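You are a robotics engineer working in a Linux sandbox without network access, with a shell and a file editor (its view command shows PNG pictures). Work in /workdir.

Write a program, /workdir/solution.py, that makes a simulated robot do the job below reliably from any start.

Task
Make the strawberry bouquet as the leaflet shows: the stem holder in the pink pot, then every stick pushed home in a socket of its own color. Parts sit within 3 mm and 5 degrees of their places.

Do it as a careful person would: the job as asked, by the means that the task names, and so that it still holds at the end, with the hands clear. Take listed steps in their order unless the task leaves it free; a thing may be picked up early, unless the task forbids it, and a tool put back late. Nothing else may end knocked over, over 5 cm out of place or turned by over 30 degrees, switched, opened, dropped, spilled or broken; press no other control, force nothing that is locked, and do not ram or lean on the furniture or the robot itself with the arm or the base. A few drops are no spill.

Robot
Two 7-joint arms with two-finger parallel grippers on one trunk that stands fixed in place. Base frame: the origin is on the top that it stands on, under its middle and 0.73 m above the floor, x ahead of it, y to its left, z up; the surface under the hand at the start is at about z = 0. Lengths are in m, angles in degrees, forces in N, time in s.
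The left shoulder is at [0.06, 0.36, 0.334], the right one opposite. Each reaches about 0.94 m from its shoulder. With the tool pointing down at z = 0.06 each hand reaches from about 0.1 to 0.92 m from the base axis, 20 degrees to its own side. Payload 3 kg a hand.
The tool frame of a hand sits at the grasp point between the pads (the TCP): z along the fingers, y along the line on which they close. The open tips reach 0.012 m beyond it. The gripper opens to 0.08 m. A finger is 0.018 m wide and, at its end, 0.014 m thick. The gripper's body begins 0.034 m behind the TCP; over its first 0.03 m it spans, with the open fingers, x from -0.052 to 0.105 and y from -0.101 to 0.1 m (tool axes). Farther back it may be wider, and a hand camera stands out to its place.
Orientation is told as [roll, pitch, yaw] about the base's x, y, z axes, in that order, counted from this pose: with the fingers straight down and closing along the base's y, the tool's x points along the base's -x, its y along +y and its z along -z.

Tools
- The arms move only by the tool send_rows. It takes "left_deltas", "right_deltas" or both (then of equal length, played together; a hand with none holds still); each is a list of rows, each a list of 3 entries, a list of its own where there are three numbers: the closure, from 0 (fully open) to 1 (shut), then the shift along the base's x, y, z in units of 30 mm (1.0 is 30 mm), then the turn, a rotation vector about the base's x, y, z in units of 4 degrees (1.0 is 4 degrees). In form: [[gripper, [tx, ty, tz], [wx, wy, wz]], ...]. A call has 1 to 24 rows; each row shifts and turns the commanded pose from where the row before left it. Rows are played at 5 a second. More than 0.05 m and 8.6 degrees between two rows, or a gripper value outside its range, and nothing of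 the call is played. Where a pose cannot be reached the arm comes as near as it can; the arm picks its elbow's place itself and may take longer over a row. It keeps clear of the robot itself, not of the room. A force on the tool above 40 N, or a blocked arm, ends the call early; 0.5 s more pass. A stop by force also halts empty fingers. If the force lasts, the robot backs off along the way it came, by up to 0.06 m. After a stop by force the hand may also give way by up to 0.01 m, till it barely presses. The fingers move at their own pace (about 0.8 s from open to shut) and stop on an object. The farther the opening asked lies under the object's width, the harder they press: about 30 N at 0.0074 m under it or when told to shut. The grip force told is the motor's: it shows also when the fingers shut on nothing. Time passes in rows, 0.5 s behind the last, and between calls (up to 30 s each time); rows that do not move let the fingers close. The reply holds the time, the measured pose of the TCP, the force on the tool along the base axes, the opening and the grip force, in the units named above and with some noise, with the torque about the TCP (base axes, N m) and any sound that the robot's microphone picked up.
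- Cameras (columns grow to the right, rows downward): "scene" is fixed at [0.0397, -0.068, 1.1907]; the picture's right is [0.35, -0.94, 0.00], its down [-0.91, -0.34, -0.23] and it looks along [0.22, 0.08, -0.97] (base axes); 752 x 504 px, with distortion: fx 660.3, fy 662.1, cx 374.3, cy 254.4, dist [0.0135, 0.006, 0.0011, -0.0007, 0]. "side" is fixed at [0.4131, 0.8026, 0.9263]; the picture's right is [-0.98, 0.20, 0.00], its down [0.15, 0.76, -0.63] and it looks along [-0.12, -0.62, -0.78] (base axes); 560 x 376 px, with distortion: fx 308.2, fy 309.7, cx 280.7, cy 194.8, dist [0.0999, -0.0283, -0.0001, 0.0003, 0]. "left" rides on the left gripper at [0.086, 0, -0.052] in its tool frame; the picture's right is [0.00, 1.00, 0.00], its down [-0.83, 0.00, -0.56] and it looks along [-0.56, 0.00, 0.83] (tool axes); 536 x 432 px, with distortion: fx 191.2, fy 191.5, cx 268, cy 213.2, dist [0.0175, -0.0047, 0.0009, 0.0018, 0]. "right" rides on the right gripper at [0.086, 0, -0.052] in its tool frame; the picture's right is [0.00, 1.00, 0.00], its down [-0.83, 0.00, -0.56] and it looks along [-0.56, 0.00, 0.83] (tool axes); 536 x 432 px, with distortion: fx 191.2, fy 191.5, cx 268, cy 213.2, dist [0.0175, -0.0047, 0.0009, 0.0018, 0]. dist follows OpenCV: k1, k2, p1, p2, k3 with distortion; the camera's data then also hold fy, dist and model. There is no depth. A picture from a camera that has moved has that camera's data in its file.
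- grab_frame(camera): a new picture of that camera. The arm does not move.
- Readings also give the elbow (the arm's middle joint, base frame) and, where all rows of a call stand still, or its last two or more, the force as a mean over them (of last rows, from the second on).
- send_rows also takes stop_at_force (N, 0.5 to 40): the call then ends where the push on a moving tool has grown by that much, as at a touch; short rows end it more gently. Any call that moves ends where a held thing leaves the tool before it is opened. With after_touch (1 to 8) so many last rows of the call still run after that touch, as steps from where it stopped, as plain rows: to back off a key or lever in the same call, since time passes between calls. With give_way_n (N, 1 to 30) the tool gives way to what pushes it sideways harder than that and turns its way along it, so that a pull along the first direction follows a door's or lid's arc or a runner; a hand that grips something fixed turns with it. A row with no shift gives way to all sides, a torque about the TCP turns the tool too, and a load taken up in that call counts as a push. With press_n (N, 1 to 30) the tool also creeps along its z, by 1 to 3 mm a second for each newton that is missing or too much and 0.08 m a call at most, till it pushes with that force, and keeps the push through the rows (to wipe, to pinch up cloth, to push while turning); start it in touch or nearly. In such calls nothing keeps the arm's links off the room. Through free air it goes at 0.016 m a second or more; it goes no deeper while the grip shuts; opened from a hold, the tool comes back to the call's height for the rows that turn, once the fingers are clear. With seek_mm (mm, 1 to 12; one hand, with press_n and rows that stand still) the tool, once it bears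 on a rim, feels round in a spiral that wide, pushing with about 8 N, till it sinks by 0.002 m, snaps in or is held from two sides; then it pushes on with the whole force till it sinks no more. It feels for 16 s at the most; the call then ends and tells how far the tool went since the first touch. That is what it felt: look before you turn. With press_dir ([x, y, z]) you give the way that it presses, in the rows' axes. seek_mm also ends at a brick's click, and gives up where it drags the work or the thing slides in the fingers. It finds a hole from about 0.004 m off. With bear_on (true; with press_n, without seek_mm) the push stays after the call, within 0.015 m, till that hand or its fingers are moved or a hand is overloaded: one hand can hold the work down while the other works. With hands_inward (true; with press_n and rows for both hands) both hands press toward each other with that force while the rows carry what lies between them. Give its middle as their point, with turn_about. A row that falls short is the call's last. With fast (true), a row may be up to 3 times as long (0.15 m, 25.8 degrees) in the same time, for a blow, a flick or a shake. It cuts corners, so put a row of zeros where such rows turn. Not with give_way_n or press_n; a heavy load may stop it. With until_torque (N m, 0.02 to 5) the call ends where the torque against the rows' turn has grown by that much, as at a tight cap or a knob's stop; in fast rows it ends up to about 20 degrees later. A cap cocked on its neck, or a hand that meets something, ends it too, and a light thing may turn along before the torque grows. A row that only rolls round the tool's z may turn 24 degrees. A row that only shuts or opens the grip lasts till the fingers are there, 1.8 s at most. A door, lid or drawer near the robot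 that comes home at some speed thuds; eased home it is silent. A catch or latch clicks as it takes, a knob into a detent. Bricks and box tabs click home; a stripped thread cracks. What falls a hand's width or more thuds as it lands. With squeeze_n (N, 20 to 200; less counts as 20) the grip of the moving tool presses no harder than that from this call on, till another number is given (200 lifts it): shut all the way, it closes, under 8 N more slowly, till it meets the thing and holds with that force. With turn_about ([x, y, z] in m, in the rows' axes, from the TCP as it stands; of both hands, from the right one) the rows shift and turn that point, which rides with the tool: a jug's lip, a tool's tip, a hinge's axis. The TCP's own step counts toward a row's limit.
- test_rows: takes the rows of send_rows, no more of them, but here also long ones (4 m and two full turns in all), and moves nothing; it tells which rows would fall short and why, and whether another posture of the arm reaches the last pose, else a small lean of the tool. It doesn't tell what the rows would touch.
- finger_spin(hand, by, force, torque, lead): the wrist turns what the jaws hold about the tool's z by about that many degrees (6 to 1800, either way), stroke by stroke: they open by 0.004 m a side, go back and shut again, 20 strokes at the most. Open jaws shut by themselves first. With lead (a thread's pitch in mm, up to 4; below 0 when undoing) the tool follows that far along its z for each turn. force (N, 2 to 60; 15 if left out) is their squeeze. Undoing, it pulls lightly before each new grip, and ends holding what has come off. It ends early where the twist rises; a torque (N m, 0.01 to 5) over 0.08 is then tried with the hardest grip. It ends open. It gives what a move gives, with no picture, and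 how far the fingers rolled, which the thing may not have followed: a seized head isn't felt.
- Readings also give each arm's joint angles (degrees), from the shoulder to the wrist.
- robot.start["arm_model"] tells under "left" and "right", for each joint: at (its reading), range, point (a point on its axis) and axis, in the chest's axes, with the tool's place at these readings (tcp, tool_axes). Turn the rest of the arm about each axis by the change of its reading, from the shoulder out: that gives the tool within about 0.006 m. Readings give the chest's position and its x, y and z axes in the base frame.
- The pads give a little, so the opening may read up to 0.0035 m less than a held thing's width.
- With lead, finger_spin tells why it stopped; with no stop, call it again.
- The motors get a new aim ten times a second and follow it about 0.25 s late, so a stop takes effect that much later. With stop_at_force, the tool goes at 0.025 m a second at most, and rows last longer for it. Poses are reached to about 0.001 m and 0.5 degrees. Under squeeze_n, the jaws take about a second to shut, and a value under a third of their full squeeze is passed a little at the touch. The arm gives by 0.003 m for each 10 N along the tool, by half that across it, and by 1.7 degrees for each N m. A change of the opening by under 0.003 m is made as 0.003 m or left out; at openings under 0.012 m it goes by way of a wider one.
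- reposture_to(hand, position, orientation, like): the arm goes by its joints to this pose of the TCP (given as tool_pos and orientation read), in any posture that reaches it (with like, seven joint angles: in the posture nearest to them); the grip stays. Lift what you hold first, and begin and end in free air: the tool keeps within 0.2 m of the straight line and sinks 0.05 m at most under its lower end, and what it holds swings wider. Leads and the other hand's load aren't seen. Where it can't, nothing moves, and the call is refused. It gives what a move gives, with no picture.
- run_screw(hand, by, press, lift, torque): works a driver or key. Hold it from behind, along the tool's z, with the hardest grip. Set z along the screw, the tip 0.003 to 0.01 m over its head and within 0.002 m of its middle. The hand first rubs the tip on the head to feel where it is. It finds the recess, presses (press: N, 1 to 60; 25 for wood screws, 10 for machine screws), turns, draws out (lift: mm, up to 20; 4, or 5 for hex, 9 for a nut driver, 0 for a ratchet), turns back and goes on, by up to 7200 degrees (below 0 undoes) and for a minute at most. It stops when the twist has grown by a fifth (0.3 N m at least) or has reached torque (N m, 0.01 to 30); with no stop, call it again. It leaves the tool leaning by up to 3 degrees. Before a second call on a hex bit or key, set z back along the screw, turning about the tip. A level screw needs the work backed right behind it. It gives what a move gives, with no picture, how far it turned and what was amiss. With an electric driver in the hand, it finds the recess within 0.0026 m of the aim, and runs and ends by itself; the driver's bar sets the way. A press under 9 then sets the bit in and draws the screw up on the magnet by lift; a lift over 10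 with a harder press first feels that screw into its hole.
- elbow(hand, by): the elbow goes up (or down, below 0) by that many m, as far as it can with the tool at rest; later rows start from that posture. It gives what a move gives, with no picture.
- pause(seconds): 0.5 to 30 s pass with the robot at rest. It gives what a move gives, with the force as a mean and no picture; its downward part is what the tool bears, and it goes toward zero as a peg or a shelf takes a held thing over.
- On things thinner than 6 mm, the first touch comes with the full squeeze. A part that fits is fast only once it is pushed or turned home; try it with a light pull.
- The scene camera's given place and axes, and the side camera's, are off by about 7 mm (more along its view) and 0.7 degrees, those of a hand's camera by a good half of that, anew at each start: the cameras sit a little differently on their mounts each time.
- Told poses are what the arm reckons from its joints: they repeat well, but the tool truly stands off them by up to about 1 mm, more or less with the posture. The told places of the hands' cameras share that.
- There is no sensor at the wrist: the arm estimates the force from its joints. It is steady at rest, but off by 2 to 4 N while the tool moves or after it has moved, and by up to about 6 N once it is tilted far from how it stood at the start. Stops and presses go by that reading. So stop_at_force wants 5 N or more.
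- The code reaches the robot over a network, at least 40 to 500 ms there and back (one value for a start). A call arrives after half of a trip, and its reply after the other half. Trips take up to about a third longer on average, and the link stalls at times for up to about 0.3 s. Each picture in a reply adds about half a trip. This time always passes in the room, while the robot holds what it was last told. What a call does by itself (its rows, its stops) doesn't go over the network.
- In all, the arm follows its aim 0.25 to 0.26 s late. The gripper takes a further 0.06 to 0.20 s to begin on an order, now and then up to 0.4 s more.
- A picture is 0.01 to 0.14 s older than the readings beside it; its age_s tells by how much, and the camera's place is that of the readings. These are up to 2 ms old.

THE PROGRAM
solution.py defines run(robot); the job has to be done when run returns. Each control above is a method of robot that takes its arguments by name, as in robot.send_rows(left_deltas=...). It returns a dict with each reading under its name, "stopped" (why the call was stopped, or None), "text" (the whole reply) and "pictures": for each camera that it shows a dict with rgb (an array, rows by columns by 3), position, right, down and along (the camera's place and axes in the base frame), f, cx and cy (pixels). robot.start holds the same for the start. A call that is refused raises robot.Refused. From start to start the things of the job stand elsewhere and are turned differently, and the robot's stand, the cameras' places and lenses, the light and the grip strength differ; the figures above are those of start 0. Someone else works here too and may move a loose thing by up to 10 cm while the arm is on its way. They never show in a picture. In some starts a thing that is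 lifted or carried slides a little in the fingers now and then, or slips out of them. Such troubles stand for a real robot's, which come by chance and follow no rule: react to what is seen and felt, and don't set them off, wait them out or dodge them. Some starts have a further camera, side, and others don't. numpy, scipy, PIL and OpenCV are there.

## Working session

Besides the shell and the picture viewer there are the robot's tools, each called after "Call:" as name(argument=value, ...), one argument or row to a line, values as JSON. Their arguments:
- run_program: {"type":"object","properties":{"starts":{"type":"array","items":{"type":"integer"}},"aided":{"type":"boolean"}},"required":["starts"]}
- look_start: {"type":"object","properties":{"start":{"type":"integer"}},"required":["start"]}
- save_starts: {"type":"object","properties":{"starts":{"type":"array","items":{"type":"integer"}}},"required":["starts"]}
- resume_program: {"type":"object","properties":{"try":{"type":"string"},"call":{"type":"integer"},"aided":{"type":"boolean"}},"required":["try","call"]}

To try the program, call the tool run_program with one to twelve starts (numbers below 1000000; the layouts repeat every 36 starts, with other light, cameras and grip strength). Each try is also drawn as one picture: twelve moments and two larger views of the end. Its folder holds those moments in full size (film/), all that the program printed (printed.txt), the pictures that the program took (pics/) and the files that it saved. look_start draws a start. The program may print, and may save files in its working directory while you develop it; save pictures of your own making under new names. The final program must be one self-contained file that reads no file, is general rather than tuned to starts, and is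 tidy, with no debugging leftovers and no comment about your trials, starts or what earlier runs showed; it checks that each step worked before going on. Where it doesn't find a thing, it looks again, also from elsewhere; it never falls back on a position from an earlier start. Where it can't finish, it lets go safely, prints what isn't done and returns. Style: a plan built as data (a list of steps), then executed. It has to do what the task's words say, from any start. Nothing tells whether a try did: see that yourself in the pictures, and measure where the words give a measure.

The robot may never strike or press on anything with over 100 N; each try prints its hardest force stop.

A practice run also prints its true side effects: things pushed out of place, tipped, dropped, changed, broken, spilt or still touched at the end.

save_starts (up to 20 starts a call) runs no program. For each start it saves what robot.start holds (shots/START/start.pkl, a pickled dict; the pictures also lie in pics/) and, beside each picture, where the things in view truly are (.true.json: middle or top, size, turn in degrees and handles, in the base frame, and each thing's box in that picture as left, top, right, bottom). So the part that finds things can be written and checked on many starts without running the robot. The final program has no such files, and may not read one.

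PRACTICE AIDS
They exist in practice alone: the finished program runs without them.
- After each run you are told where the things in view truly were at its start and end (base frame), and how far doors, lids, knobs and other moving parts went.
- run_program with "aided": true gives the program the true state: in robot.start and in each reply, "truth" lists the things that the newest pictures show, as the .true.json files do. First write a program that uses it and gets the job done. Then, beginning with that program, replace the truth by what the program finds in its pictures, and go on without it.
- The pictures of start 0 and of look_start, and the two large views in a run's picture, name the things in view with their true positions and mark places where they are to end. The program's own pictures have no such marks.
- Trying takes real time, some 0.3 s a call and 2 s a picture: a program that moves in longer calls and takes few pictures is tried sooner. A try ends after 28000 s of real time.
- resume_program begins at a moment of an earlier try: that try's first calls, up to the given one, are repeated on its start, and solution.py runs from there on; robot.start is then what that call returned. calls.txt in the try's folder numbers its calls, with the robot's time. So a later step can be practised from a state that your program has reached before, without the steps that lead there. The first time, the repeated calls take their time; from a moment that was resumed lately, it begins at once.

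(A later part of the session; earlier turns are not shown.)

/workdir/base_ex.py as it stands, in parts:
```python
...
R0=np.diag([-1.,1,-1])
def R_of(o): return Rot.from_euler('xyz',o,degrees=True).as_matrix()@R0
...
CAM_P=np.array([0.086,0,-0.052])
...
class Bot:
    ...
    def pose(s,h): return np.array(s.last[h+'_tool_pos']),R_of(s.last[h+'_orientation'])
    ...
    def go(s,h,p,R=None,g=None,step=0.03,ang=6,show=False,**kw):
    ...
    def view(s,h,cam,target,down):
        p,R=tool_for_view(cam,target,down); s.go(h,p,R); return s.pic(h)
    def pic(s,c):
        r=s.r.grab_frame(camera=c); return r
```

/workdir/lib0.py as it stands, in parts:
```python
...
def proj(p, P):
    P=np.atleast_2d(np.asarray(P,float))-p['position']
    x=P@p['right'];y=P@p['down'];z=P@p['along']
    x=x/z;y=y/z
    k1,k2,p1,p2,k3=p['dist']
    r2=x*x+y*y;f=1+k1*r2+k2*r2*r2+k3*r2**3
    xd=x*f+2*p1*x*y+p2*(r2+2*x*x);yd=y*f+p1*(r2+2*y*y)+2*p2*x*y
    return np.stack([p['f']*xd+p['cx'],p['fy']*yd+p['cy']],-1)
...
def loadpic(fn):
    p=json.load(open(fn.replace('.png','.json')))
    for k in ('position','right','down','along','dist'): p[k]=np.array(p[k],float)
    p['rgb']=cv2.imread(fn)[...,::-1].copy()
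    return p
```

Call:
run_program(
  starts=[21],
  aided=true,
)

```text
start 21: the program ran to its end; ended at 50 s after 28 calls; force stops 0; side effects: none; picture: runs/004_start21/film.png
truly, at the start (base frame, m): pink pot middle [0.256, -0.04, 0.038], turned 114.0 degrees; stem holder middle [0.422, 0.064, 0.028], turned -87.0 degrees; gold strawberry skewer middle [0.329, -0.29, 0.077], turned 121.0 degrees; white strawberry skewer middle [0.27, -0.23, 0.077], turned 175.0 degrees; white strawberry skewer middle [0.27, -0.291, 0.077], turned 18.0 degrees; white strawberry skewer middle [0.272, -0.351, 0.077], turned -60.0 degrees; white strawberry skewer middle [0.253, -0.168, 0.022], turned -30.0 degrees; pink strawberry skewer middle [0.25, 0.351, 0.063], turned -111.0 degrees; pink strawberry skewer middle [0.255, 0.293, 0.063], turned -95.0 degrees; pink strawberry skewer middle [0.258, 0.231, 0.063], turned 150.0 degrees; pink strawberry skewer middle [0.26, 0.171, 0.063], turned -3.0 degrees; pink strawberry skewer middle [0.31, 0.356, 0.063], turned 134.0 degrees; pink strawberry skewer middle [0.313, 0.294, 0.063], turned -126.0 degrees; pink strawberry skewer middle [0.315, 0.236, 0.063], turned -81.0 degrees; pink strawberry skewer middle [0.274, 0.081, 0.023], turned -74.0 degrees; chocolate heart pick middle [0.331, -0.348, 0.084], turned 92.0 degrees
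truly, at the end (base frame, m): pink pot middle [0.256, -0.04, 0.038], turned 114.0 degrees; stem holder middle [0.422, 0.064, 0.028], turned -87.0 degrees; gold strawberry skewer middle [0.329, -0.29, 0.077], turned 121.0 degrees; white strawberry skewer middle [0.27, -0.23, 0.077], turned 175.0 degrees; white strawberry skewer middle [0.27, -0.291, 0.077], turned 18.0 degrees; white strawberry skewer middle [0.272, -0.351, 0.077], turned -60.0 degrees; white strawberry skewer middle [0.253, -0.168, 0.022], turned -30.0 degrees; pink strawberry skewer middle [0.25, 0.351, 0.063], turned -111.0 degrees; pink strawberry skewer middle [0.255, 0.293, 0.063], turned -95.0 degrees; pink strawberry skewer middle [0.258, 0.231, 0.063], turned 150.0 degrees; pink strawberry skewer middle [0.26, 0.171, 0.063], turned -3.0 degrees; pink strawberry skewer middle [0.31, 0.356, 0.063], turned 134.0 degrees; pink strawberry skewer middle [0.313, 0.294, 0.063], turned -126.0 degrees; pink strawberry skewer middle [0.315, 0.236, 0.063], turned -81.0 degrees; pink strawberry skewer middle [0.274, 0.081, 0.023], turned -74.0 degrees; chocolate heart pick middle [0.331, -0.348, 0.084], turned 92.0 degrees
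, 'centre': [0.26, 0.171, 0.063], 'size': [0.035, 0.034, 0.115], 'yaw': -3.0, 'tilt': 1, 'foot_top_z': [0.006, 0.121]}, {'name': 'pink strawberry skewer', 'centre': [0.31, 0.356, 0.063], 'size': [0.035, 0.034, 0.115], 'yaw': 134.0, 'tilt': 1, 'foot_top_z': [0.006, 0.121]}, {'name': 'pink strawberry skewer', 'centre': [0.313, 0.294, 0.063], 'size': [0.035, 0.034, 0.115], 'yaw': -126.0, 'tilt': 1, 'foot_top_z': [0.006, 0.121]}, {'name': 'pink strawberry skewer', 'centre': [0.315, 0.236, 0.063], 'size': [0.035, 0.034, 0.115], 'yaw': -81.0, 'tilt': 1, 'foot_top_z': [0.005, 0.121]}, {'name': 'pink strawberry skewer', 'centre': [0.274, 0.081, 0.023], 'size': [0.035, 0.034, 0.115], 'yaw': -74.0, 'tilt': 104, 'foot_top_z': [-0.011, 0.056]}, {'name': 'chocolate heart pick', 'centre': [0.331, -0.348, 0.084], 'size': [0.036, 0.012, 0.156], 'yaw': 92.0, 'tilt': 1, 'foot_top_z': [0.006, 0.163]}], 'pictures': {}}
left t 8.1 err mm [0.6 0.4 0. ] deg 0.28 F [-0.5, 1.0, 0.5] open 0.08 q [20.6, 21.4, 14.7, 133.4, 1.2, 34.2, 33.7] []
left t 10.6 err mm [-0.2  0.1  0.4] deg 0.41 F [0.0, -0.2, -0.1] open 0.08 q [14.7, 35.9, 16.7, 113.3, 8.2, 61.6, 25.3] []
left t 14.1 err mm [ 0.1 -0.8  0.8] deg 0.37 F [1.3, 0.9, -0.3] open 0.08 q [28.4, 18.9, 7.0, 135.8, 7.0, 33.6, 74.4] []
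left t 19.0 err mm [ 0.3  0.7 -0.2] deg 0.48 F [0.1, 1.2, 0.1] open 0.08 q [14.8, 22.1, 21.6, 132.9, -4.6, 35.3, -5.9] []
left t 22.2 err mm [0.5 0.9 0.4] deg 0.45 F [1.5, 1.9, 0.5] open 0.08 q [9.6, 16.5, 27.2, 142.9, -16.2, 22.4, -39.5] []
left t 27.1 err mm [ 0.3 -0.3  0.5] deg 0.49 F [0.0, 1.3, 0.3] open 0.08 q [13.8, 16.2, 19.6, 122.8, 9.8, 64.3, 28.2] []
left t 30.2 err mm [-0.5  0.3 -0.6] deg 0.28 F [0.3, 0.3, 0.2] open 0.08 q [22.8, 19.6, 28.2, 128.6, 20.0, 58.2, 37.1] []
left t 32.7 err mm [-0.1 -0.3  0.7] deg 0.21 F [1.1, 0.3, -0.3] open 0.08 q [28.9, 11.0, 29.0, 140.2, 14.2, 40.0, 46.3] []
left t 36.6 err mm [-0.4  0.4 -0.1] deg 0.25 F [-1.3, 2.0, 0.2] open 0.08 q [13.7, -28.9, 11.1, 152.0, 6.6, 56.8, 19.9] []
left t 39.1 err mm [-0.1 -1.7 -0.8] deg 0.32 F [-0.5, 1.7, -0.8] open 0.08 q [11.3, 11.4, 15.0, 137.1, -20.1, 23.2, 43.4] []
left t 41.6 err mm [ 0.4  0.2 -0.1] deg 0.62 F [-0.2, 1.5, -1.6] open 0.08 q [22.0, 20.3, 15.8, 122.8, -24.1, 31.3, 56.8] []
left t 44.5 err mm [-0.5  0.2 -0.3] deg 0.49 F [0.4, 1.0, -1.0] open 0.08 q [31.7, 31.8, 16.1, 104.2, -25.5, 39.7, 63.6] []
left t 49.5 err mm [-1.3 -0.5  0.3] deg 0.33 F [1.2, 0.5, -0.1] open 0.08 q [7.4, -35.1, 2.6, 157.0, 2.1, 58.0, 8.3] []
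```

```bash
cd /workdir/runs/004_start21; ls . pics film; cut -c1-330 printed.txt | head -75; cat calls.txt | head -5 | cut -c1-400
```

```text
.:
calls.txt
film
film.png
pics
printed.txt
solution.py

film:
00_0s.png
01_5s.png
02_5s.png
03_11s.png
04_19s.png
05_27s.png
06_27s.png
07_33s.png
08_39s.png
09_45s.png
10_45s.png
11_50s.png

pics:
000_left.json
000_left.png
000_right.json
000_right.png
000_scene.json
000_scene.png
000_side.json
000_side.png
004_left.json
004_left.png
007_left.json
007_left.png
010_left.json
010_left.png
012_left.json
012_left.png
015_left.json
015_left.png
017_left.json
017_left.png
020_left.json
020_left.png
022_left.json
022_left.png
025_left.json
025_left.png
029_left.json
029_left.png
031_left.json
031_left.png
034_left.json
034_left.png
[0.422 0.064 0.028] [ 0.256 -0.04   0.038]
time_s: 2.6
left_tool_pos: [0.4858, 0.2497, 0.3035]
left_orientation: [0.0, 0.1, 0.1]
left_force: [-0.6, 0.4, -0.2]
left_moment: [-0.23, -0.03, 0.04]
left_opening: 0.08
left_grip_force: 0.2
left_joint angles: [10.0, -16.6, 4.4, 141.1, 1.6, 55.6, 13.4]
left_elbow: [0.0479, 0.356, 0.6601]
right_tool_pos: [0.4499, -0.4009, 0.3995]
right_orientation: [0.1, -0.1, 0.1]
right_force: [2.4, 0.6, -0.8]
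right_moment: [0.07, 0.36, -0.04]
right_opening: 0.08
right_grip_force: 0.0
right_joint angles: [2.5, -30.3, -7.3, 138.4, -3.7, 71.7, -2.7]
right_elbow: [-0.0281, -0.374, 0.6481]
right joints allow a turn about the tool's z of: [180.0, -260.0]
chest position: [0.0, 0.0001, 0.3339]
chest axes: [[1.0, -0.0001, 0.0], [0.0001, 1.0, 0.0], [0.0, 0.0, 1.0]]
right t 2.6 err mm [-0.1 -0.9 -0.5] deg 0.17 F [2.4, 0.6, -0.8] open 0.08 q [2.5, -30.3, -7.3, 138.4, -3.7, 71.7, -2.7] []
dict_keys(['stopped', 'text', 'time_s', 'left_tool_pos', 'left_orientation', 'left_force', 'left_moment', 'left_opening', 'left_grip_force', 'left_joint angles', 'left_elbow', 'right_tool_pos', 'right_orientation', 'right_force', 'right_moment', 'right_opening', 'right_grip_force', 'right_joint angles', 'right_elbow', "right joi
left t 5.3 err mm [-0.5  0.1 -0.1] deg 0.3 F [0.9, 1.3, 0.0] open 0.08 q [21.0, 9.4, 17.0, 139.1, 4.2, 39.4, 34.7] []
dict_keys(['stopped', 'text', 'taken', 'truth', 'pictures']) taken
{'stopped': None, 'text': 'every row is in reach', 'every row is in reach': '', 'truth': [{'name': 'pink pot', 'centre': [0.256, -0.04, 0.038], 'size': [0.132, 0.13, 0.076], 'yaw': 114.0, 'tilt': 0, 'foot_top_z': [0.0, 0.076]}, {'name': 'stem holder', 'centre': [0.422, 0.064, 0.028], 'size': [0.109, 0.109, 0.055], 'yaw': -87.0, 
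left t 8.1 err mm [0.6 0.4 0. ] deg 0.28 F [-0.5, 1.0, 0.5] open 0.08 q [20.6, 21.4, 14.7, 133.4, 1.2, 34.2, 33.7] []
left t 10.6 err mm [-0.2  0.1  0.4] deg 0.41 F [0.0, -0.2, -0.1] open 0.08 q [14.7, 35.9, 16.7, 113.3, 8.2, 61.6, 25.3] []
left t 14.1 err mm [ 0.1 -0.8  0.8] deg 0.37 F [1.3, 0.9, -0.3] open 0.08 q [28.4, 18.9, 7.0, 135.8, 7.0, 33.6, 74.4] []
left t 19.0 err mm [ 0.3  0.7 -0.2] deg 0.48 F [0.1, 1.2, 0.1] open 0.08 q [14.8, 22.1, 21.6, 132.9, -4.6, 35.3, -5.9] []
left t 22.2 err mm [0.5 0.9 0.4] deg 0.45 F [1.5, 1.9, 0.5] open 0.08 q [9.6, 16.5, 27.2, 142.9, -16.2, 22.4, -39.5] []
left t 27.1 err mm [ 0.3 -0.3  0.5] deg 0.49 F [0.0, 1.3, 0.3] open 0.08 q [13.8, 16.2, 19.6, 122.8, 9.8, 64.3, 28.2] []
left t 30.2 err mm [-0.5  0.3 -0.6] deg 0.28 F [0.3, 0.3, 0.2] open 0.08 q [22.8, 19.6, 28.2, 128.6, 20.0, 58.2, 37.1] []
left t 32.7 err mm [-0.1 -0.3  0.7] deg 0.21 F [1.1, 0.3, -0.3] open 0.08 q [28.9, 11.0, 29.0, 140.2, 14.2, 40.0, 46.3] []
left t 36.6 err mm [-0.4  0.4 -0.1] deg 0.25 F [-1.3, 2.0, 0.2] open 0.08 q [13.7, -28.9, 11.1, 152.0, 6.6, 56.8, 19.9] []
left t 39.1 err mm [-0.1 -1.7 -0.8] deg 0.32 F [-0.5, 1.7, -0.8] open 0.08 q [11.3, 11.4, 15.0, 137.1, -20.1, 23.2, 43.4] []
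left t 41.6 err mm [ 0.4  0.2 -0.1] deg 0.62 F [-0.2, 1.5, -1.6] open 0.08 q [22.0, 20.3, 15.8, 122.8, -24.1, 31.3, 56.8] []
left t 44.5 err mm [-0.5  0.2 -0.3] deg 0.49 F [0.4, 1.0, -1.0] open 0.08 q [31.7, 31.8, 16.1, 104.2, -25.5, 39.7, 63.6] []
left t 49.5 err mm [-1.3 -0.5  0.3] deg 0.33 F [1.2, 0.5, -0.1] open 0.08 q [7.4, -35.1, 2.6, 157.0, 2.1, 58.0, 8.3] []
1 2.6 s send_rows
2 5.3 s send_rows
3 5.8 s grab_frame
4 6.5 s test_rows
5 8.1 s send_rows
```

```bash
cd /workdir; cat > mont.py <<'E'
import sys,cv2,numpy as np,os
def mont(files,out,cols=3,scale=1.0,crop=None,label=True):
    ims=[]
    for f in files:
        im=cv2.imread(f) if isinstance(f,str) else f
        if crop: im=im[crop[1]:crop[3],crop[0]:crop[2]]
        im=cv2.resize(im,None,fx=scale,fy=scale,interpolation=cv2.INTER_CUBIC if scale>1 else cv2.INTER_AREA)
        if label and isinstance(f,str): cv2.putText(im,os.path.basename(f)[:-4],(4,14),0,0.5,(0,255,255),1)
        ims.append(im)
    h=max(i.shape[0] for i in ims);w=max(i.shape[1] for i in ims)
    ims=[cv2.copyMakeBorder(i,0,h-i.shape[0],0,w-i.shape[1],0) for i in ims]
    while len(ims)%cols: ims.append(np.zeros_like(ims[0]))
    cv2.imwrite(out,np.vstack([np.hstack(ims[i:i+cols]) for i in range(0,len(ims),cols)]))
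if __name__=='__main__':
    out,cols,scale=sys.argv[1],int(sys.argv[2]),float(sys.argv[3]); a=sys.argv[4:]; crop=None
    if ',' in a[0]: crop=[int(x) for x in a[0].split(',')]; a=a[1:]
    mont(a,out,cols,scale,crop)
E
cd runs/004_start21/pics; python3 ../../../mont.py /workdir/v/a.png 3 2 148,93,388,333 004_left.png 007_left.png 010_left.png 012_left.png 015_left.png 017_left.png 020_left.png 022_left.png 025_left.png;  python3 ../../../mont.py /workdir/v/b.png 1 2.6 0,40,536,300 029_left.png 034_left.png
```

```text
(no output)
```

View /workdir/v/a.png

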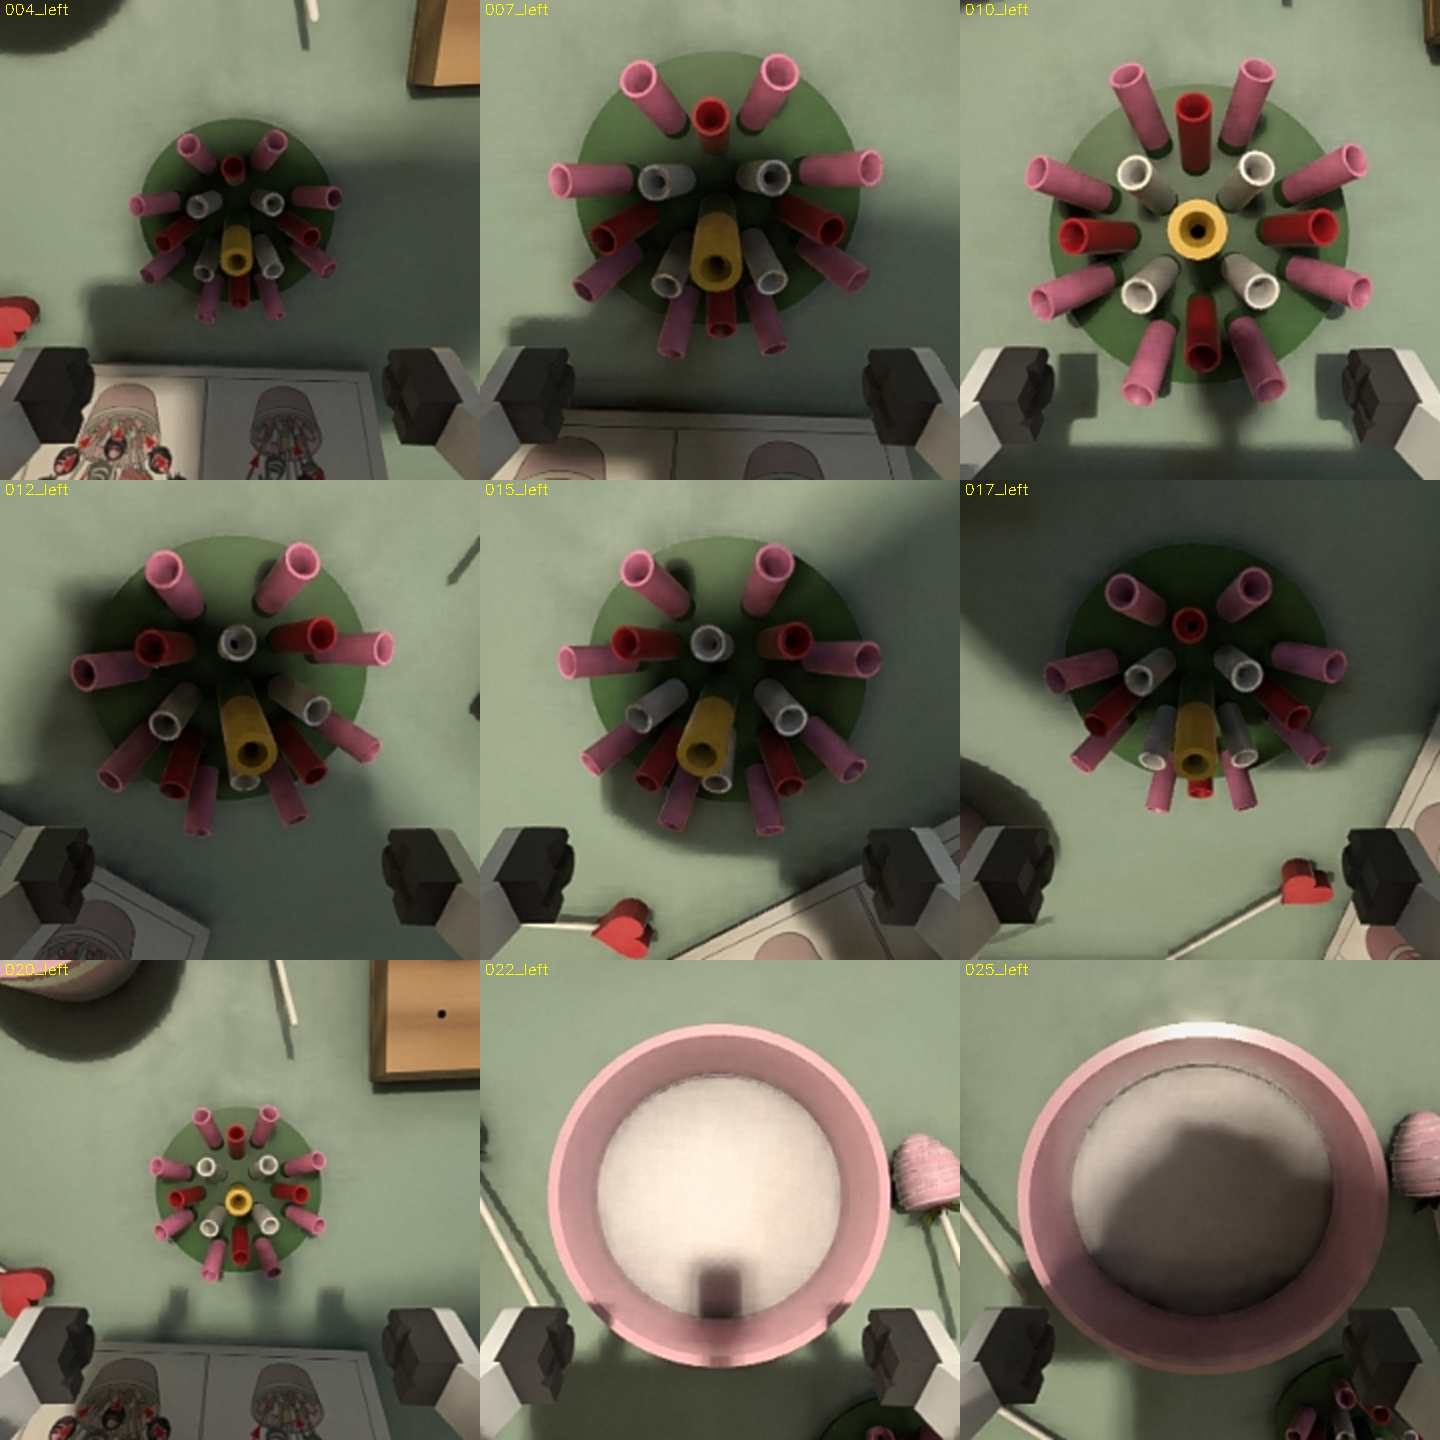

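View /workdir/v/b.png

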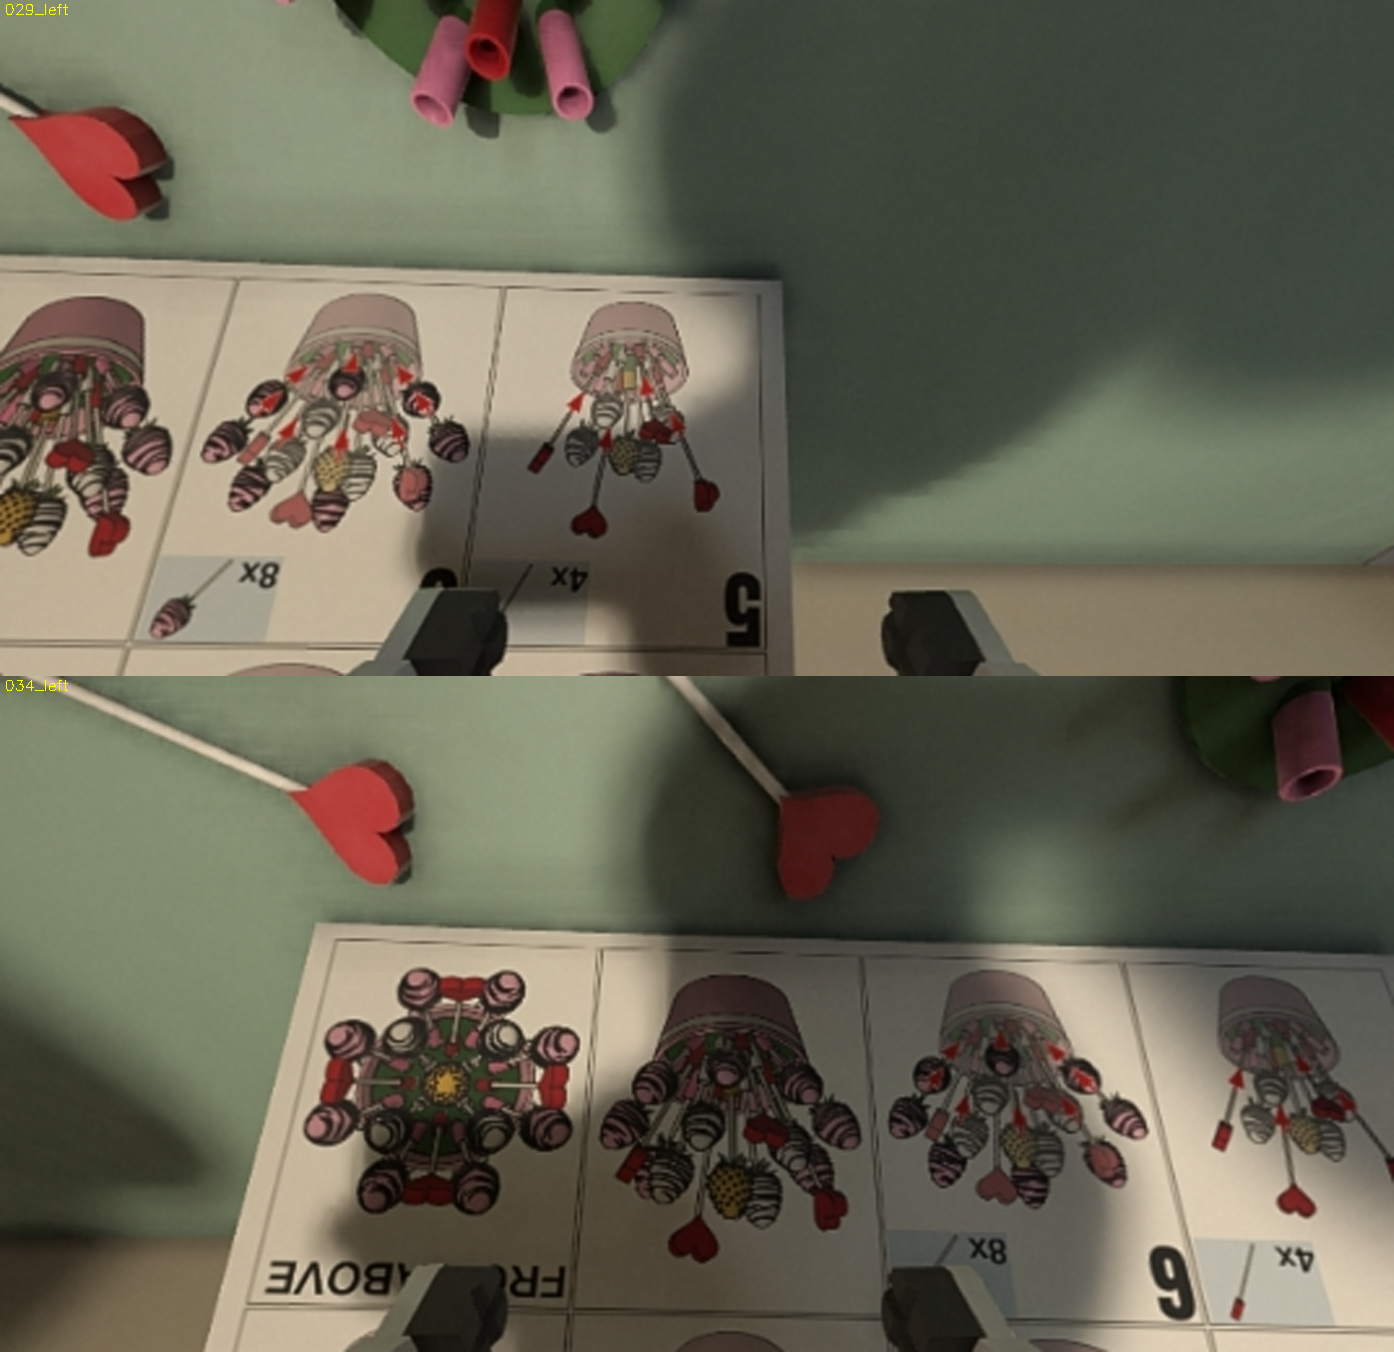

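```bash
cd /workdir; cat > fit1.py <<'E'
from lib0 import *
from scipy.optimize import least_squares
from scipy.spatial.transform import Rotation as Rot
D='runs/004_start21/pics/'
pics={k:loadpic(D+k+'_left.png') for k in '004 007 010 012 015 017 020'.split()}
# rough clicks in montage a.png (scale2, crop 148,93)
def m(k,x,y):
    i=list(pics).index(k); return np.array([(x-480*(i%3)+.5)/2-.5+148,(y-480*(i//3)+.5)/2-.5+93])
clicks={'010':[(1197,229),(1135,172),(1257,168),(1139,295),(1262,291),(1194,106),(1076,236),(1322,227),(1202,356),(1127,77),(1258,70),(1039,169),(1355,160),(1043,304),(1360,293),(1138,394),(1271,391)],
'007':[(716,268),(656,183),(772,177),(667,282),(771,281),(710,116),(605,240),(832,230),(721,329),(638,78),(780,72),(561,181),(870,168),(584,291),(859,281),(671,351),(774,348)]}
def und(p,uv):
    K=np.array([[p['f'],0,p['cx']],[0,p['fy'],p['cy']],[0,0,1]])
    n=cv2.undistortPoints(np.array(uv,float).reshape(-1,1,2),K,p['dist']).reshape(-1,2)
    d=n[:,:1]*p['right']+n[:,1:]*p['down']+p['along']; return d/np.linalg.norm(d,axis=1)[:,None]
P=[]
for j in range(17):
    A=np.zeros((3,3));b=np.zeros(3)
    for k in clicks:
        d=und(pics[k],m(k,*clicks[k][j]))[0]; M=np.eye(3)-np.outer(d,d); A+=M;b+=M@pics[k]['position']
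    P.append(np.linalg.solve(A,b))
P=np.array(P);print(P[0])
for p in P: print(np.round([np.hypot(*(p-P[0])[:2])*1000,np.degrees(np.arctan2(*(p-P[0])[1::-1])),p[2]*1000],1))
E
python3 fit1.py; pip list 2>/dev/null
```

```text
[0.41748009 0.06323001 0.05270522]
[ 0.   0.  52.7]
[  24.5 -132.9   31.1]
[ 24.5 137.6  30.1]
[ 25.7 -42.4  27.2]
[25.1 46.6 29.5]
[  35.4 -177.5   31.3]
[ 35.  -87.4  31. ]
[35.7 92.1 30. ]
[35.8  2.  30.6]
[  49.6 -154.8   28. ]
[ 49.2 159.9  29.6]
[  48.6 -110.9   31.4]
[ 49.3 114.6  29.5]
[ 50.  -64.6  28.8]
[50.5 69.4 28.3]
[ 51.1 -20.   27.6]
[51.5 24.3 27.2]
```

```bash
cd /workdir; cat > fit2.py <<'E'
from lib0 import *
from scipy.optimize import least_squares
from scipy.spatial.transform import Rotation as Rot
from scipy.ndimage import map_coordinates
from base_ex import CAM_P
D='runs/004_start21/pics/'
pics=[loadpic(D+k+'_left.png') for k in '004 007 010 012 015 017 020'.split()]
for p in pics: p['im']=np.log(cv2.GaussianBlur(p['rgb'].astype(np.float32),(0,0),0.6)+12)
def corr(p,c):
    M=np.stack([p['right'],p['down'],p['along']],1); q=dict(p)
    q['position']=p['position']+M@c[:3]; M=M@Rot.from_rotvec(c[3:]).as_matrix()
    q['right'],q['down'],q['along']=M.T; return q
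names='x y yaw c0 c1 c2 c3 c4 c5 gz gr wr wz wt rr rz rt pr pz pt tr dr dz pa'.split()
x0=np.array([.4175,.0632,np.radians(2.3),0,0,0,0,0,0,.0527,.007,.025,.030,.44,.0355,.031,.56,.05,.0285,.7,.005,.054,.005,np.radians(22.5)])
def tubes(x):
    d=dict(zip(names,x)); T=[(np.array([d['x'],d['y'],d['gz']]),np.array([0,0,1.]),d['gr'],.018)]
    for k,azs in (('w',np.radians([45,135,225,315])),('r',np.radians([0,90,180,270])),('p',[np.radians(a)+s*d['pa'] for a in (0,90,180,270) for s in(-1,1)])):
        for a in azs:
            e=np.array([np.cos(a+d['yaw']),np.sin(a+d['yaw']),0]); t=d[k+'t']
            T.append((np.array([d['x'],d['y'],d[k+'z']])+e*d[k+'r'],e*np.sin(t)+np.array([0,0,np.cos(t)]),d['tr'],.017))
    return T,d
def pts(x,p):
    T,d=tubes(x); q=corr(p,x[3:9]); C=q['position']; P=[];N=[];I=[];ok=[]
    for i,(m,a,r,L) in enumerate(T):
        v=C-m; u=v-a*(v@a); dist=np.linalg.norm(u); u/=dist; w=np.cross(a,u)
        for th in np.radians(np.arange(100,261,20)):
            n=u*np.cos(th)+w*np.sin(th); P.append(m+r*n);N.append(np.cross(a,n));I.append(i);ok.append(True)
        th=np.arccos(min(r/dist,1))
        for s in(-1,1):
            for l in np.linspace(.002,L,7):
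                P.append(m-a*l+r*(u*np.cos(th)+s*w*np.sin(th)));N.append(a);I.append(i);ok.append(dist>3*r)
    for th in np.radians(np.arange(0,360,4)):
        P.append([d['x']+d['dr']*np.cos(th),d['y']+d['dr']*np.sin(th),d['dz']]);N.append([-np.sin(th),np.cos(th),0]);I.append(-1)
        ok.append((C[:2]-P[-1][:2])@np.array([np.cos(th),np.sin(th)])<0)
    return np.array(P),np.array(N),np.array(I),np.array(ok),q,T
def visible(P,I,T,C):
    vis=np.ones(len(P),bool)
    S=P[:,None]+(C-P)[:,None]*np.linspace(0.002,0.5,150)[None,:,None]
    for i,(m,a,r,L) in enumerate(T):
        v=S-m; h=v@a; rr=np.sqrt(np.maximum((v*v).sum(-1)-h*h,0))
        vis&=~(((rr<r+.001)&(h<0.001)&(h>-.04)).any(1)&(I!=i))
    return vis
x=x0.copy()
for it,rng in enumerate([6,5,4,3,2,2,1.5,1.5]):
    obs=[]
    for p in pics:
        P,N,I,ok,q,T=pts(x,p); ok&=visible(P,I,T,q['position'])
        uv=proj(q,P); t=proj(q,P+N*1e-4)-uv; t/=np.linalg.norm(t,axis=1)[:,None]; n=np.stack([-t[:,1],t[:,0]],1)
        s=np.arange(-rng-.5,rng+.51,.25); S=uv[:,None]+n[:,None]*s[None,:,None]
        prof=cv2.remap(p['im'],S[...,0].astype('f'),S[...,1].astype('f'),cv2.INTER_CUBIC)
        prof=np.exp(prof)
        g=np.linalg.norm(prof[:,4:]-prof[:,:-4],axis=2); k=g.argmax(1); ok&=(g.max(1)>6)&(k>0)&(k<g.shape[1]-1)
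        obs.append((ok,uv+n*s[2:-2][k][:,None],n))
    def res(x):
        r=[]
        for p,(ok,o,n) in zip(pics,obs):
            P,N,I,_,q,T=pts(x,p); r.append(((proj(q,P)-o)*n).sum(1)[ok])
        return np.concatenate(r+[x[3:6]/.004,x[6:9]/.007])
    sol=least_squares(res,x,loss='cauchy',f_scale=.5 if it>2 else 1.5,x_scale=np.where(np.abs(x0)>.3,.01,.001),max_nfev=6); x=sol.x
    print(it,len(sol.fun),np.median(np.abs(sol.fun)))
for n,v in zip(names,x): print(n, round(np.degrees(v),2) if n in 'yaw c3 c4 c5 wt rt pt pa'.split() else round(v*1000,2),end='; ')
ims=[]
for p in pics[1:]:
    P,N,I,ok,q,T=pts(x,p); ok&=visible(P,I,T,q['position'])
    im=cv2.resize(p['rgb'][113:313,168:368,::-1],None,fx=2.5,fy=2.5,interpolation=cv2.INTER_CUBIC)
    for u in (proj(q,P[ok])-[168,113]+.5)*2.5-.5: cv2.circle(im,(int(u[0]*16),int(u[1]*16)),12,(255,255,0),-1,shift=4)
    ims.append(im)
from mont import mont; mont(ims[:3],'v/a.png',3)
E
time python3 fit2.py
```

```text
0 2865 0.5653672751097968
1 2925 0.36484743309744916
2 2903 0.31702923317165377
3 2894 0.2702727366734648
4 2838 0.2547535274429763
5 2850 0.25206958177224936
6 2808 0.24995433716006316
7 2800 0.250363936838235
x 420.01; y 63.91; yaw 2.7; c0 0.15; c1 3.47; c2 -1.92; c3 0.57; c4 0.35; c5 -0.31; gz 53.65; gr 6.97; wr 25.43; wz 30.88; wt 16.81; rr 36.11; rz 30.35; rt 22.02; pr 50.24; pz 29.25; pt 32.2; tr 5.33; dr 54.06; dz 3.81; pa 22.47; 
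real	0m34.960s
user	0m37.828s
sys	0m0.116s
```

View /workdir/v/a.png

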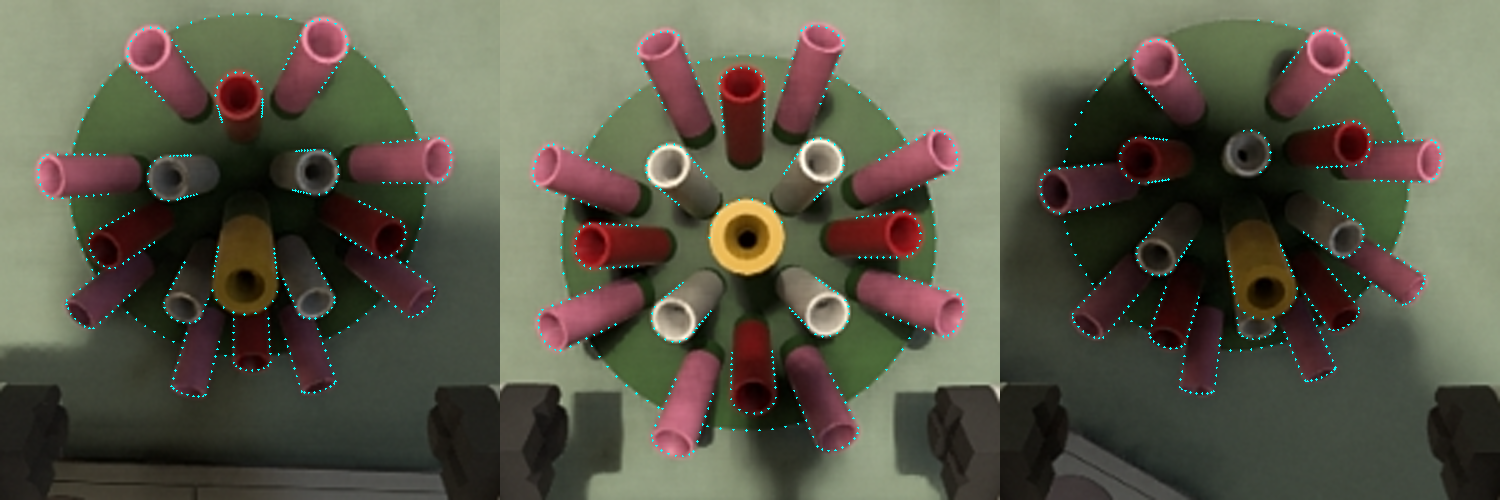

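```bash
cd /workdir; cat > ex2.py <<'E'
def run(robot):
    b=Bot(robot)
    def tr(name,cam='scene'):
        r=b.pic(cam); L=[t for t in r['truth'] if t['name'].startswith(name)]
        for t in L[:1]: print('   TRUTH',t)
        return L
    T={t['name']:t for t in robot.start['truth']}
    H=np.array(T['stem holder']['centre']); P=np.array(T['pink pot']['centre']); G=np.array(T['gold strawberry skewer']['centre'])
    b.go('right',[0.45,-0.3,0.35],R0)
    for d in ([0,0,0],[0,0,0],[.01,0,0],[.01,0,0],[.01,0,0],[0,0,0],[-.03,0,0],[0,0,0]):
        b.last=robot.send_rows(right_deltas=[[0,d,[0,0,0]]]); print(d,b.last['time_s'],b.last['right_tool_pos'],b.last['right_orientation'])
    b.go('left',[H[0],H[1],0.12],R_of([0,0,3]),g=0.6)
    b.go('left',[H[0],H[1],0.047],R_of([0,0,3]),step=0.015)
    b.pic('left')
    b.go('left',[H[0],H[1],0.047],None,g=1,show=True)
    b.go('left',[H[0],H[1],0.15],None)
    b.last=robot.pause(seconds=1);print(b.last['left_force'])
    tr('stem','left')
    b.go('left',[P[0],P[1],0.15],None)
    h=np.array(tr('stem','left')[0]['centre']); p,R=b.pose('left')
    b.go('left',[p[0]+P[0]-h[0],p[1]+P[1]-h[1],0.13],None)
    p,R=b.pose('left')
    b.go('left',[p[0],p[1],0.06],None,step=0.005,stop_at_force=6,show=True)
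    tr('stem','left')
    p,R=b.pose('left')
    b.go('left',p,None,g=0.6)
    b.go('left',[p[0],p[1],0.2],None)
    Hh=tr('stem','left')[0];tr('pink pot')
    b.view('left',[P[0],P[1],0.19],P,[1,0,0])
    b.go('left',[0.35,0.25,0.3],R0)
    b.go('right',[G[0],G[1],0.22],R_of([0,0,45]),g=0.35)
    b.pic('right')
    b.go('right',[G[0],G[1],0.125],None,step=0.015)
    b.pic('right')
    b.go('right',[G[0],G[1],0.125],None,g=1,squeeze_n=20,show=True)
    b.pic('right')
    b.go('right',[G[0],G[1],0.16],None,step=0.005,show=True)
    b.go('right',[G[0],G[1],0.30],None)
    tr('gold','right')
    S=np.array(Hh['centre']); S[2]=Hh['foot_top_z'][1]
    b.go('right',[S[0],S[1],S[2]+0.14],R0)
    g=tr('gold','right')[0]
    p,R=b.pose('right')
    b.go('right',p+S+[0,0,0.005]-[g['centre'][0],g['centre'][1],g['foot_top_z'][0]],None)
    tr('gold','right')
    b.view('left',S+[0,0.2,0.1],S+[0,0,0.06],[0,0,1])
    for i in range(24):
        b.last=robot.send_rows(right_deltas=[[1,[0,0,-0.002/0.03],[0,0,0]]]); print(i,b.last['right_tool_pos'],b.last['right_force'],b.last['right_opening'],b.last['stopped'],[l for l in b.last['text'].split('\n') if 'sound' in l or 'hear' in l])
        if b.last['right_force'][2]>25: break
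    print(b.last['text'])
    tr('gold','right'); b.pic('left')
    p,R=b.pose('right')
    b.go('right',p,None,g=0.35)
    b.go('right',p+[0,0,0.06],None)
    tr('gold','right'); b.pic('left')
E
cat base_ex.py ex2.py > solution.py
```

```text
(no output)
```

Call:
run_program(
  starts=[21],
  aided=true,
)

```text
start 21: the program ran to its end; ended at 98 s after 71 calls; force stops 0; side effects: pressed on wallx- with the arm or base; picture: runs/005_start21/film.png
truly, at the start (base frame, m): pink pot middle [0.256, -0.04, 0.038], turned 114.0 degrees; stem holder middle [0.422, 0.064, 0.028], turned -87.0 degrees; gold strawberry skewer middle [0.329, -0.29, 0.077], turned 121.0 degrees; white strawberry skewer middle [0.27, -0.23, 0.077], turned 175.0 degrees; white strawberry skewer middle [0.27, -0.291, 0.077], turned 18.0 degrees; white strawberry skewer middle [0.272, -0.351, 0.077], turned -60.0 degrees; white strawberry skewer middle [0.253, -0.168, 0.022], turned -30.0 degrees; pink strawberry skewer middle [0.25, 0.351, 0.063], turned -111.0 degrees; pink strawberry skewer middle [0.255, 0.293, 0.063], turned -95.0 degrees; pink strawberry skewer middle [0.258, 0.231, 0.063], turned 150.0 degrees; pink strawberry skewer middle [0.26, 0.171, 0.063], turned -3.0 degrees; pink strawberry skewer middle [0.31, 0.356, 0.063], turned 134.0 degrees; pink strawberry skewer middle [0.313, 0.294, 0.063], turned -126.0 degrees; pink strawberry skewer middle [0.315, 0.236, 0.063], turned -81.0 degrees; pink strawberry skewer middle [0.274, 0.081, 0.023], turned -74.0 degrees; chocolate heart pick middle [0.331, -0.348, 0.084], turned 92.0 degrees
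truly, at the end (base frame, m): pink pot middle [0.256, -0.04, 0.038], turned 114.0 degrees; stem holder middle [0.256, -0.04, 0.078], turned -87.0 degrees; gold strawberry skewer middle [0.257, -0.038, 0.15], turned 76.0 degrees; white strawberry skewer middle [0.27, -0.23, 0.077], turned 175.0 degrees; white strawberry skewer middle [0.27, -0.291, 0.077], turned 18.0 degrees; white strawberry skewer middle [0.272, -0.351, 0.077], turned -60.0 degrees; white strawberry skewer middle [0.253, -0.168, 0.022], turned -30.0 degrees; pink strawberry skewer middle [0.25, 0.351, 0.063], turned -111.0 degrees; pink strawberry skewer middle [0.255, 0.293, 0.063], turned -95.0 degrees; pink strawberry skewer middle [0.258, 0.231, 0.063], turned 150.0 degrees; pink strawberry skewer middle [0.26, 0.171, 0.063], turned -3.0 degrees; pink strawberry skewer middle [0.31, 0.356, 0.063], turned 134.0 degrees; pink strawberry skewer middle [0.313, 0.294, 0.063], turned -126.0 degrees; pink strawberry skewer middle [0.315, 0.236, 0.063], turned -81.0 degrees; pink strawberry skewer middle [0.274, 0.081, 0.023], turned -74.0 degrees; chocolate heart pick middle [0.331, -0.348, 0.084], turned 92.0 degrees
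0302 None []
4 [0.2556, -0.0397, 0.2317] [-0.3, 0.0, -0.6] 0.0302 None []
5 [0.2562, -0.0407, 0.2294] [-0.7, 1.5, -0.3] 0.03 None []
6 [0.2562, -0.0408, 0.2273] [0.3, 1.6, -1.1] 0.03 None []
7 [0.2561, -0.0405, 0.225] [0.2, 1.7, -1.1] 0.03 None []
8 [0.2562, -0.0407, 0.2236] [0.4, 0.3, -0.1] 0.03 None []
9 [0.2562, -0.0405, 0.2214] [0.9, -0.2, -0.9] 0.03 None []
10 [0.256, -0.0403, 0.2194] [0.8, 0.2, 0.3] 0.03 None []
11 [0.256, -0.0406, 0.2173] [-0.3, -0.6, -0.5] 0.03 None []
12 [0.256, -0.0405, 0.2154] [-0.1, -0.5, -1.0] 0.03 None []
13 [0.2562, -0.0405, 0.2132] [-0.1, -0.4, -0.7] 0.03 None []
14 [0.2563, -0.0403, 0.2116] [0.6, 0.0, -0.3] 0.03 None []
15 [0.2562, -0.04, 0.2096] [0.6, -0.4, 1.5] 0.03 None []
16 [0.2564, -0.0398, 0.2096] [0.6, -1.0, 5.8] 0.03 None []
17 [0.257, -0.0394, 0.2095] [1.4, -1.5, 10.4] 0.03 None []
18 [0.2567, -0.0386, 0.2094] [1.3, -1.5, 15.2] 0.03 None []
19 [0.2576, -0.0384, 0.2093] [0.0, -1.6, 19.6] 0.0299 None []
20 [0.2575, -0.0382, 0.2092] [0.4, -1.3, 22.5] 0.03 None []
21 [0.2576, -0.0374, 0.2086] [0.6, -1.2, 26.7] 0.03 None []
time_s: 90.8
left_tool_pos: [0.2901, 0.1264, 0.2541]
left_orientation: [-9.7, -29.0, -54.1]
left_force: [0.5, 1.5, 1.6]
left_moment: [-0.31, 0.14, -0.12]
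left_opening: 0.0317
left_grip_force: 0.2
left_joint angles: [-15.4, -82.3, 59.7, 173.6, 89.6, 82.8, -69.6]
left_elbow: [-0.2181, 0.2099, 0.4182]
right_tool_pos: [0.2576, -0.0374, 0.2086]
right_orientation: [0.0, -0.4, -0.4]
right_force: [0.6, -1.2, 26.7]
right_moment: [-0.06, -0.03, -0.08]
right_opening: 0.03
right_grip_force: 18.6
right_joint angles: [84.6, -19.8, -28.0, 158.1, -14.7, 40.2, 69.7]
right_elbow: [0.0949, -0.402, 0.6561]
right joints allow a turn about the tool's z of: [60.0, -310.0]
chest position: [-0.0001, 0.0001, 0.3339]
chest axes: [[1.0, 0.0, 0.0002], [0.0, 1.0, 0.0], [-0.0002, 0.0, 1.0]]
hardest press of base, trunk or arm so far: 479 N
stops so far: 1
   TRUTH {'name': 'gold strawberry skewer', 'centre': [0.256, -0.038, 0.15], 'size': [0.034, 0.034, 0.143], 'yaw': 76.0, 'tilt': 2, 'foot_top_z': [0.078, 0.222]}
right t 94.5 err mm [-0.1 -0.3  0.4] deg None F [3.0, -1.1, -1.1] open 0.052 q [84.3, -19.9, -27.7, 158.1, -14.7, 40.2, 69.7] []
right t 95.9 err mm [ -1.5  -2.8 -11. ] deg None F [0.4, 0.6, -2.0] open 0.052 q [82.7, -26.8, -24.9, 155.4, -14.4, 50.1, 69.9] []
   TRUTH {'name': 'gold strawberry skewer', 'centre': [0.257, -0.038, 0.15], 'size': [0.034, 0.034, 0.143], 'yaw': 76.0, 'tilt': 2, 'foot_top_z': [0.078, 0.222]}
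```

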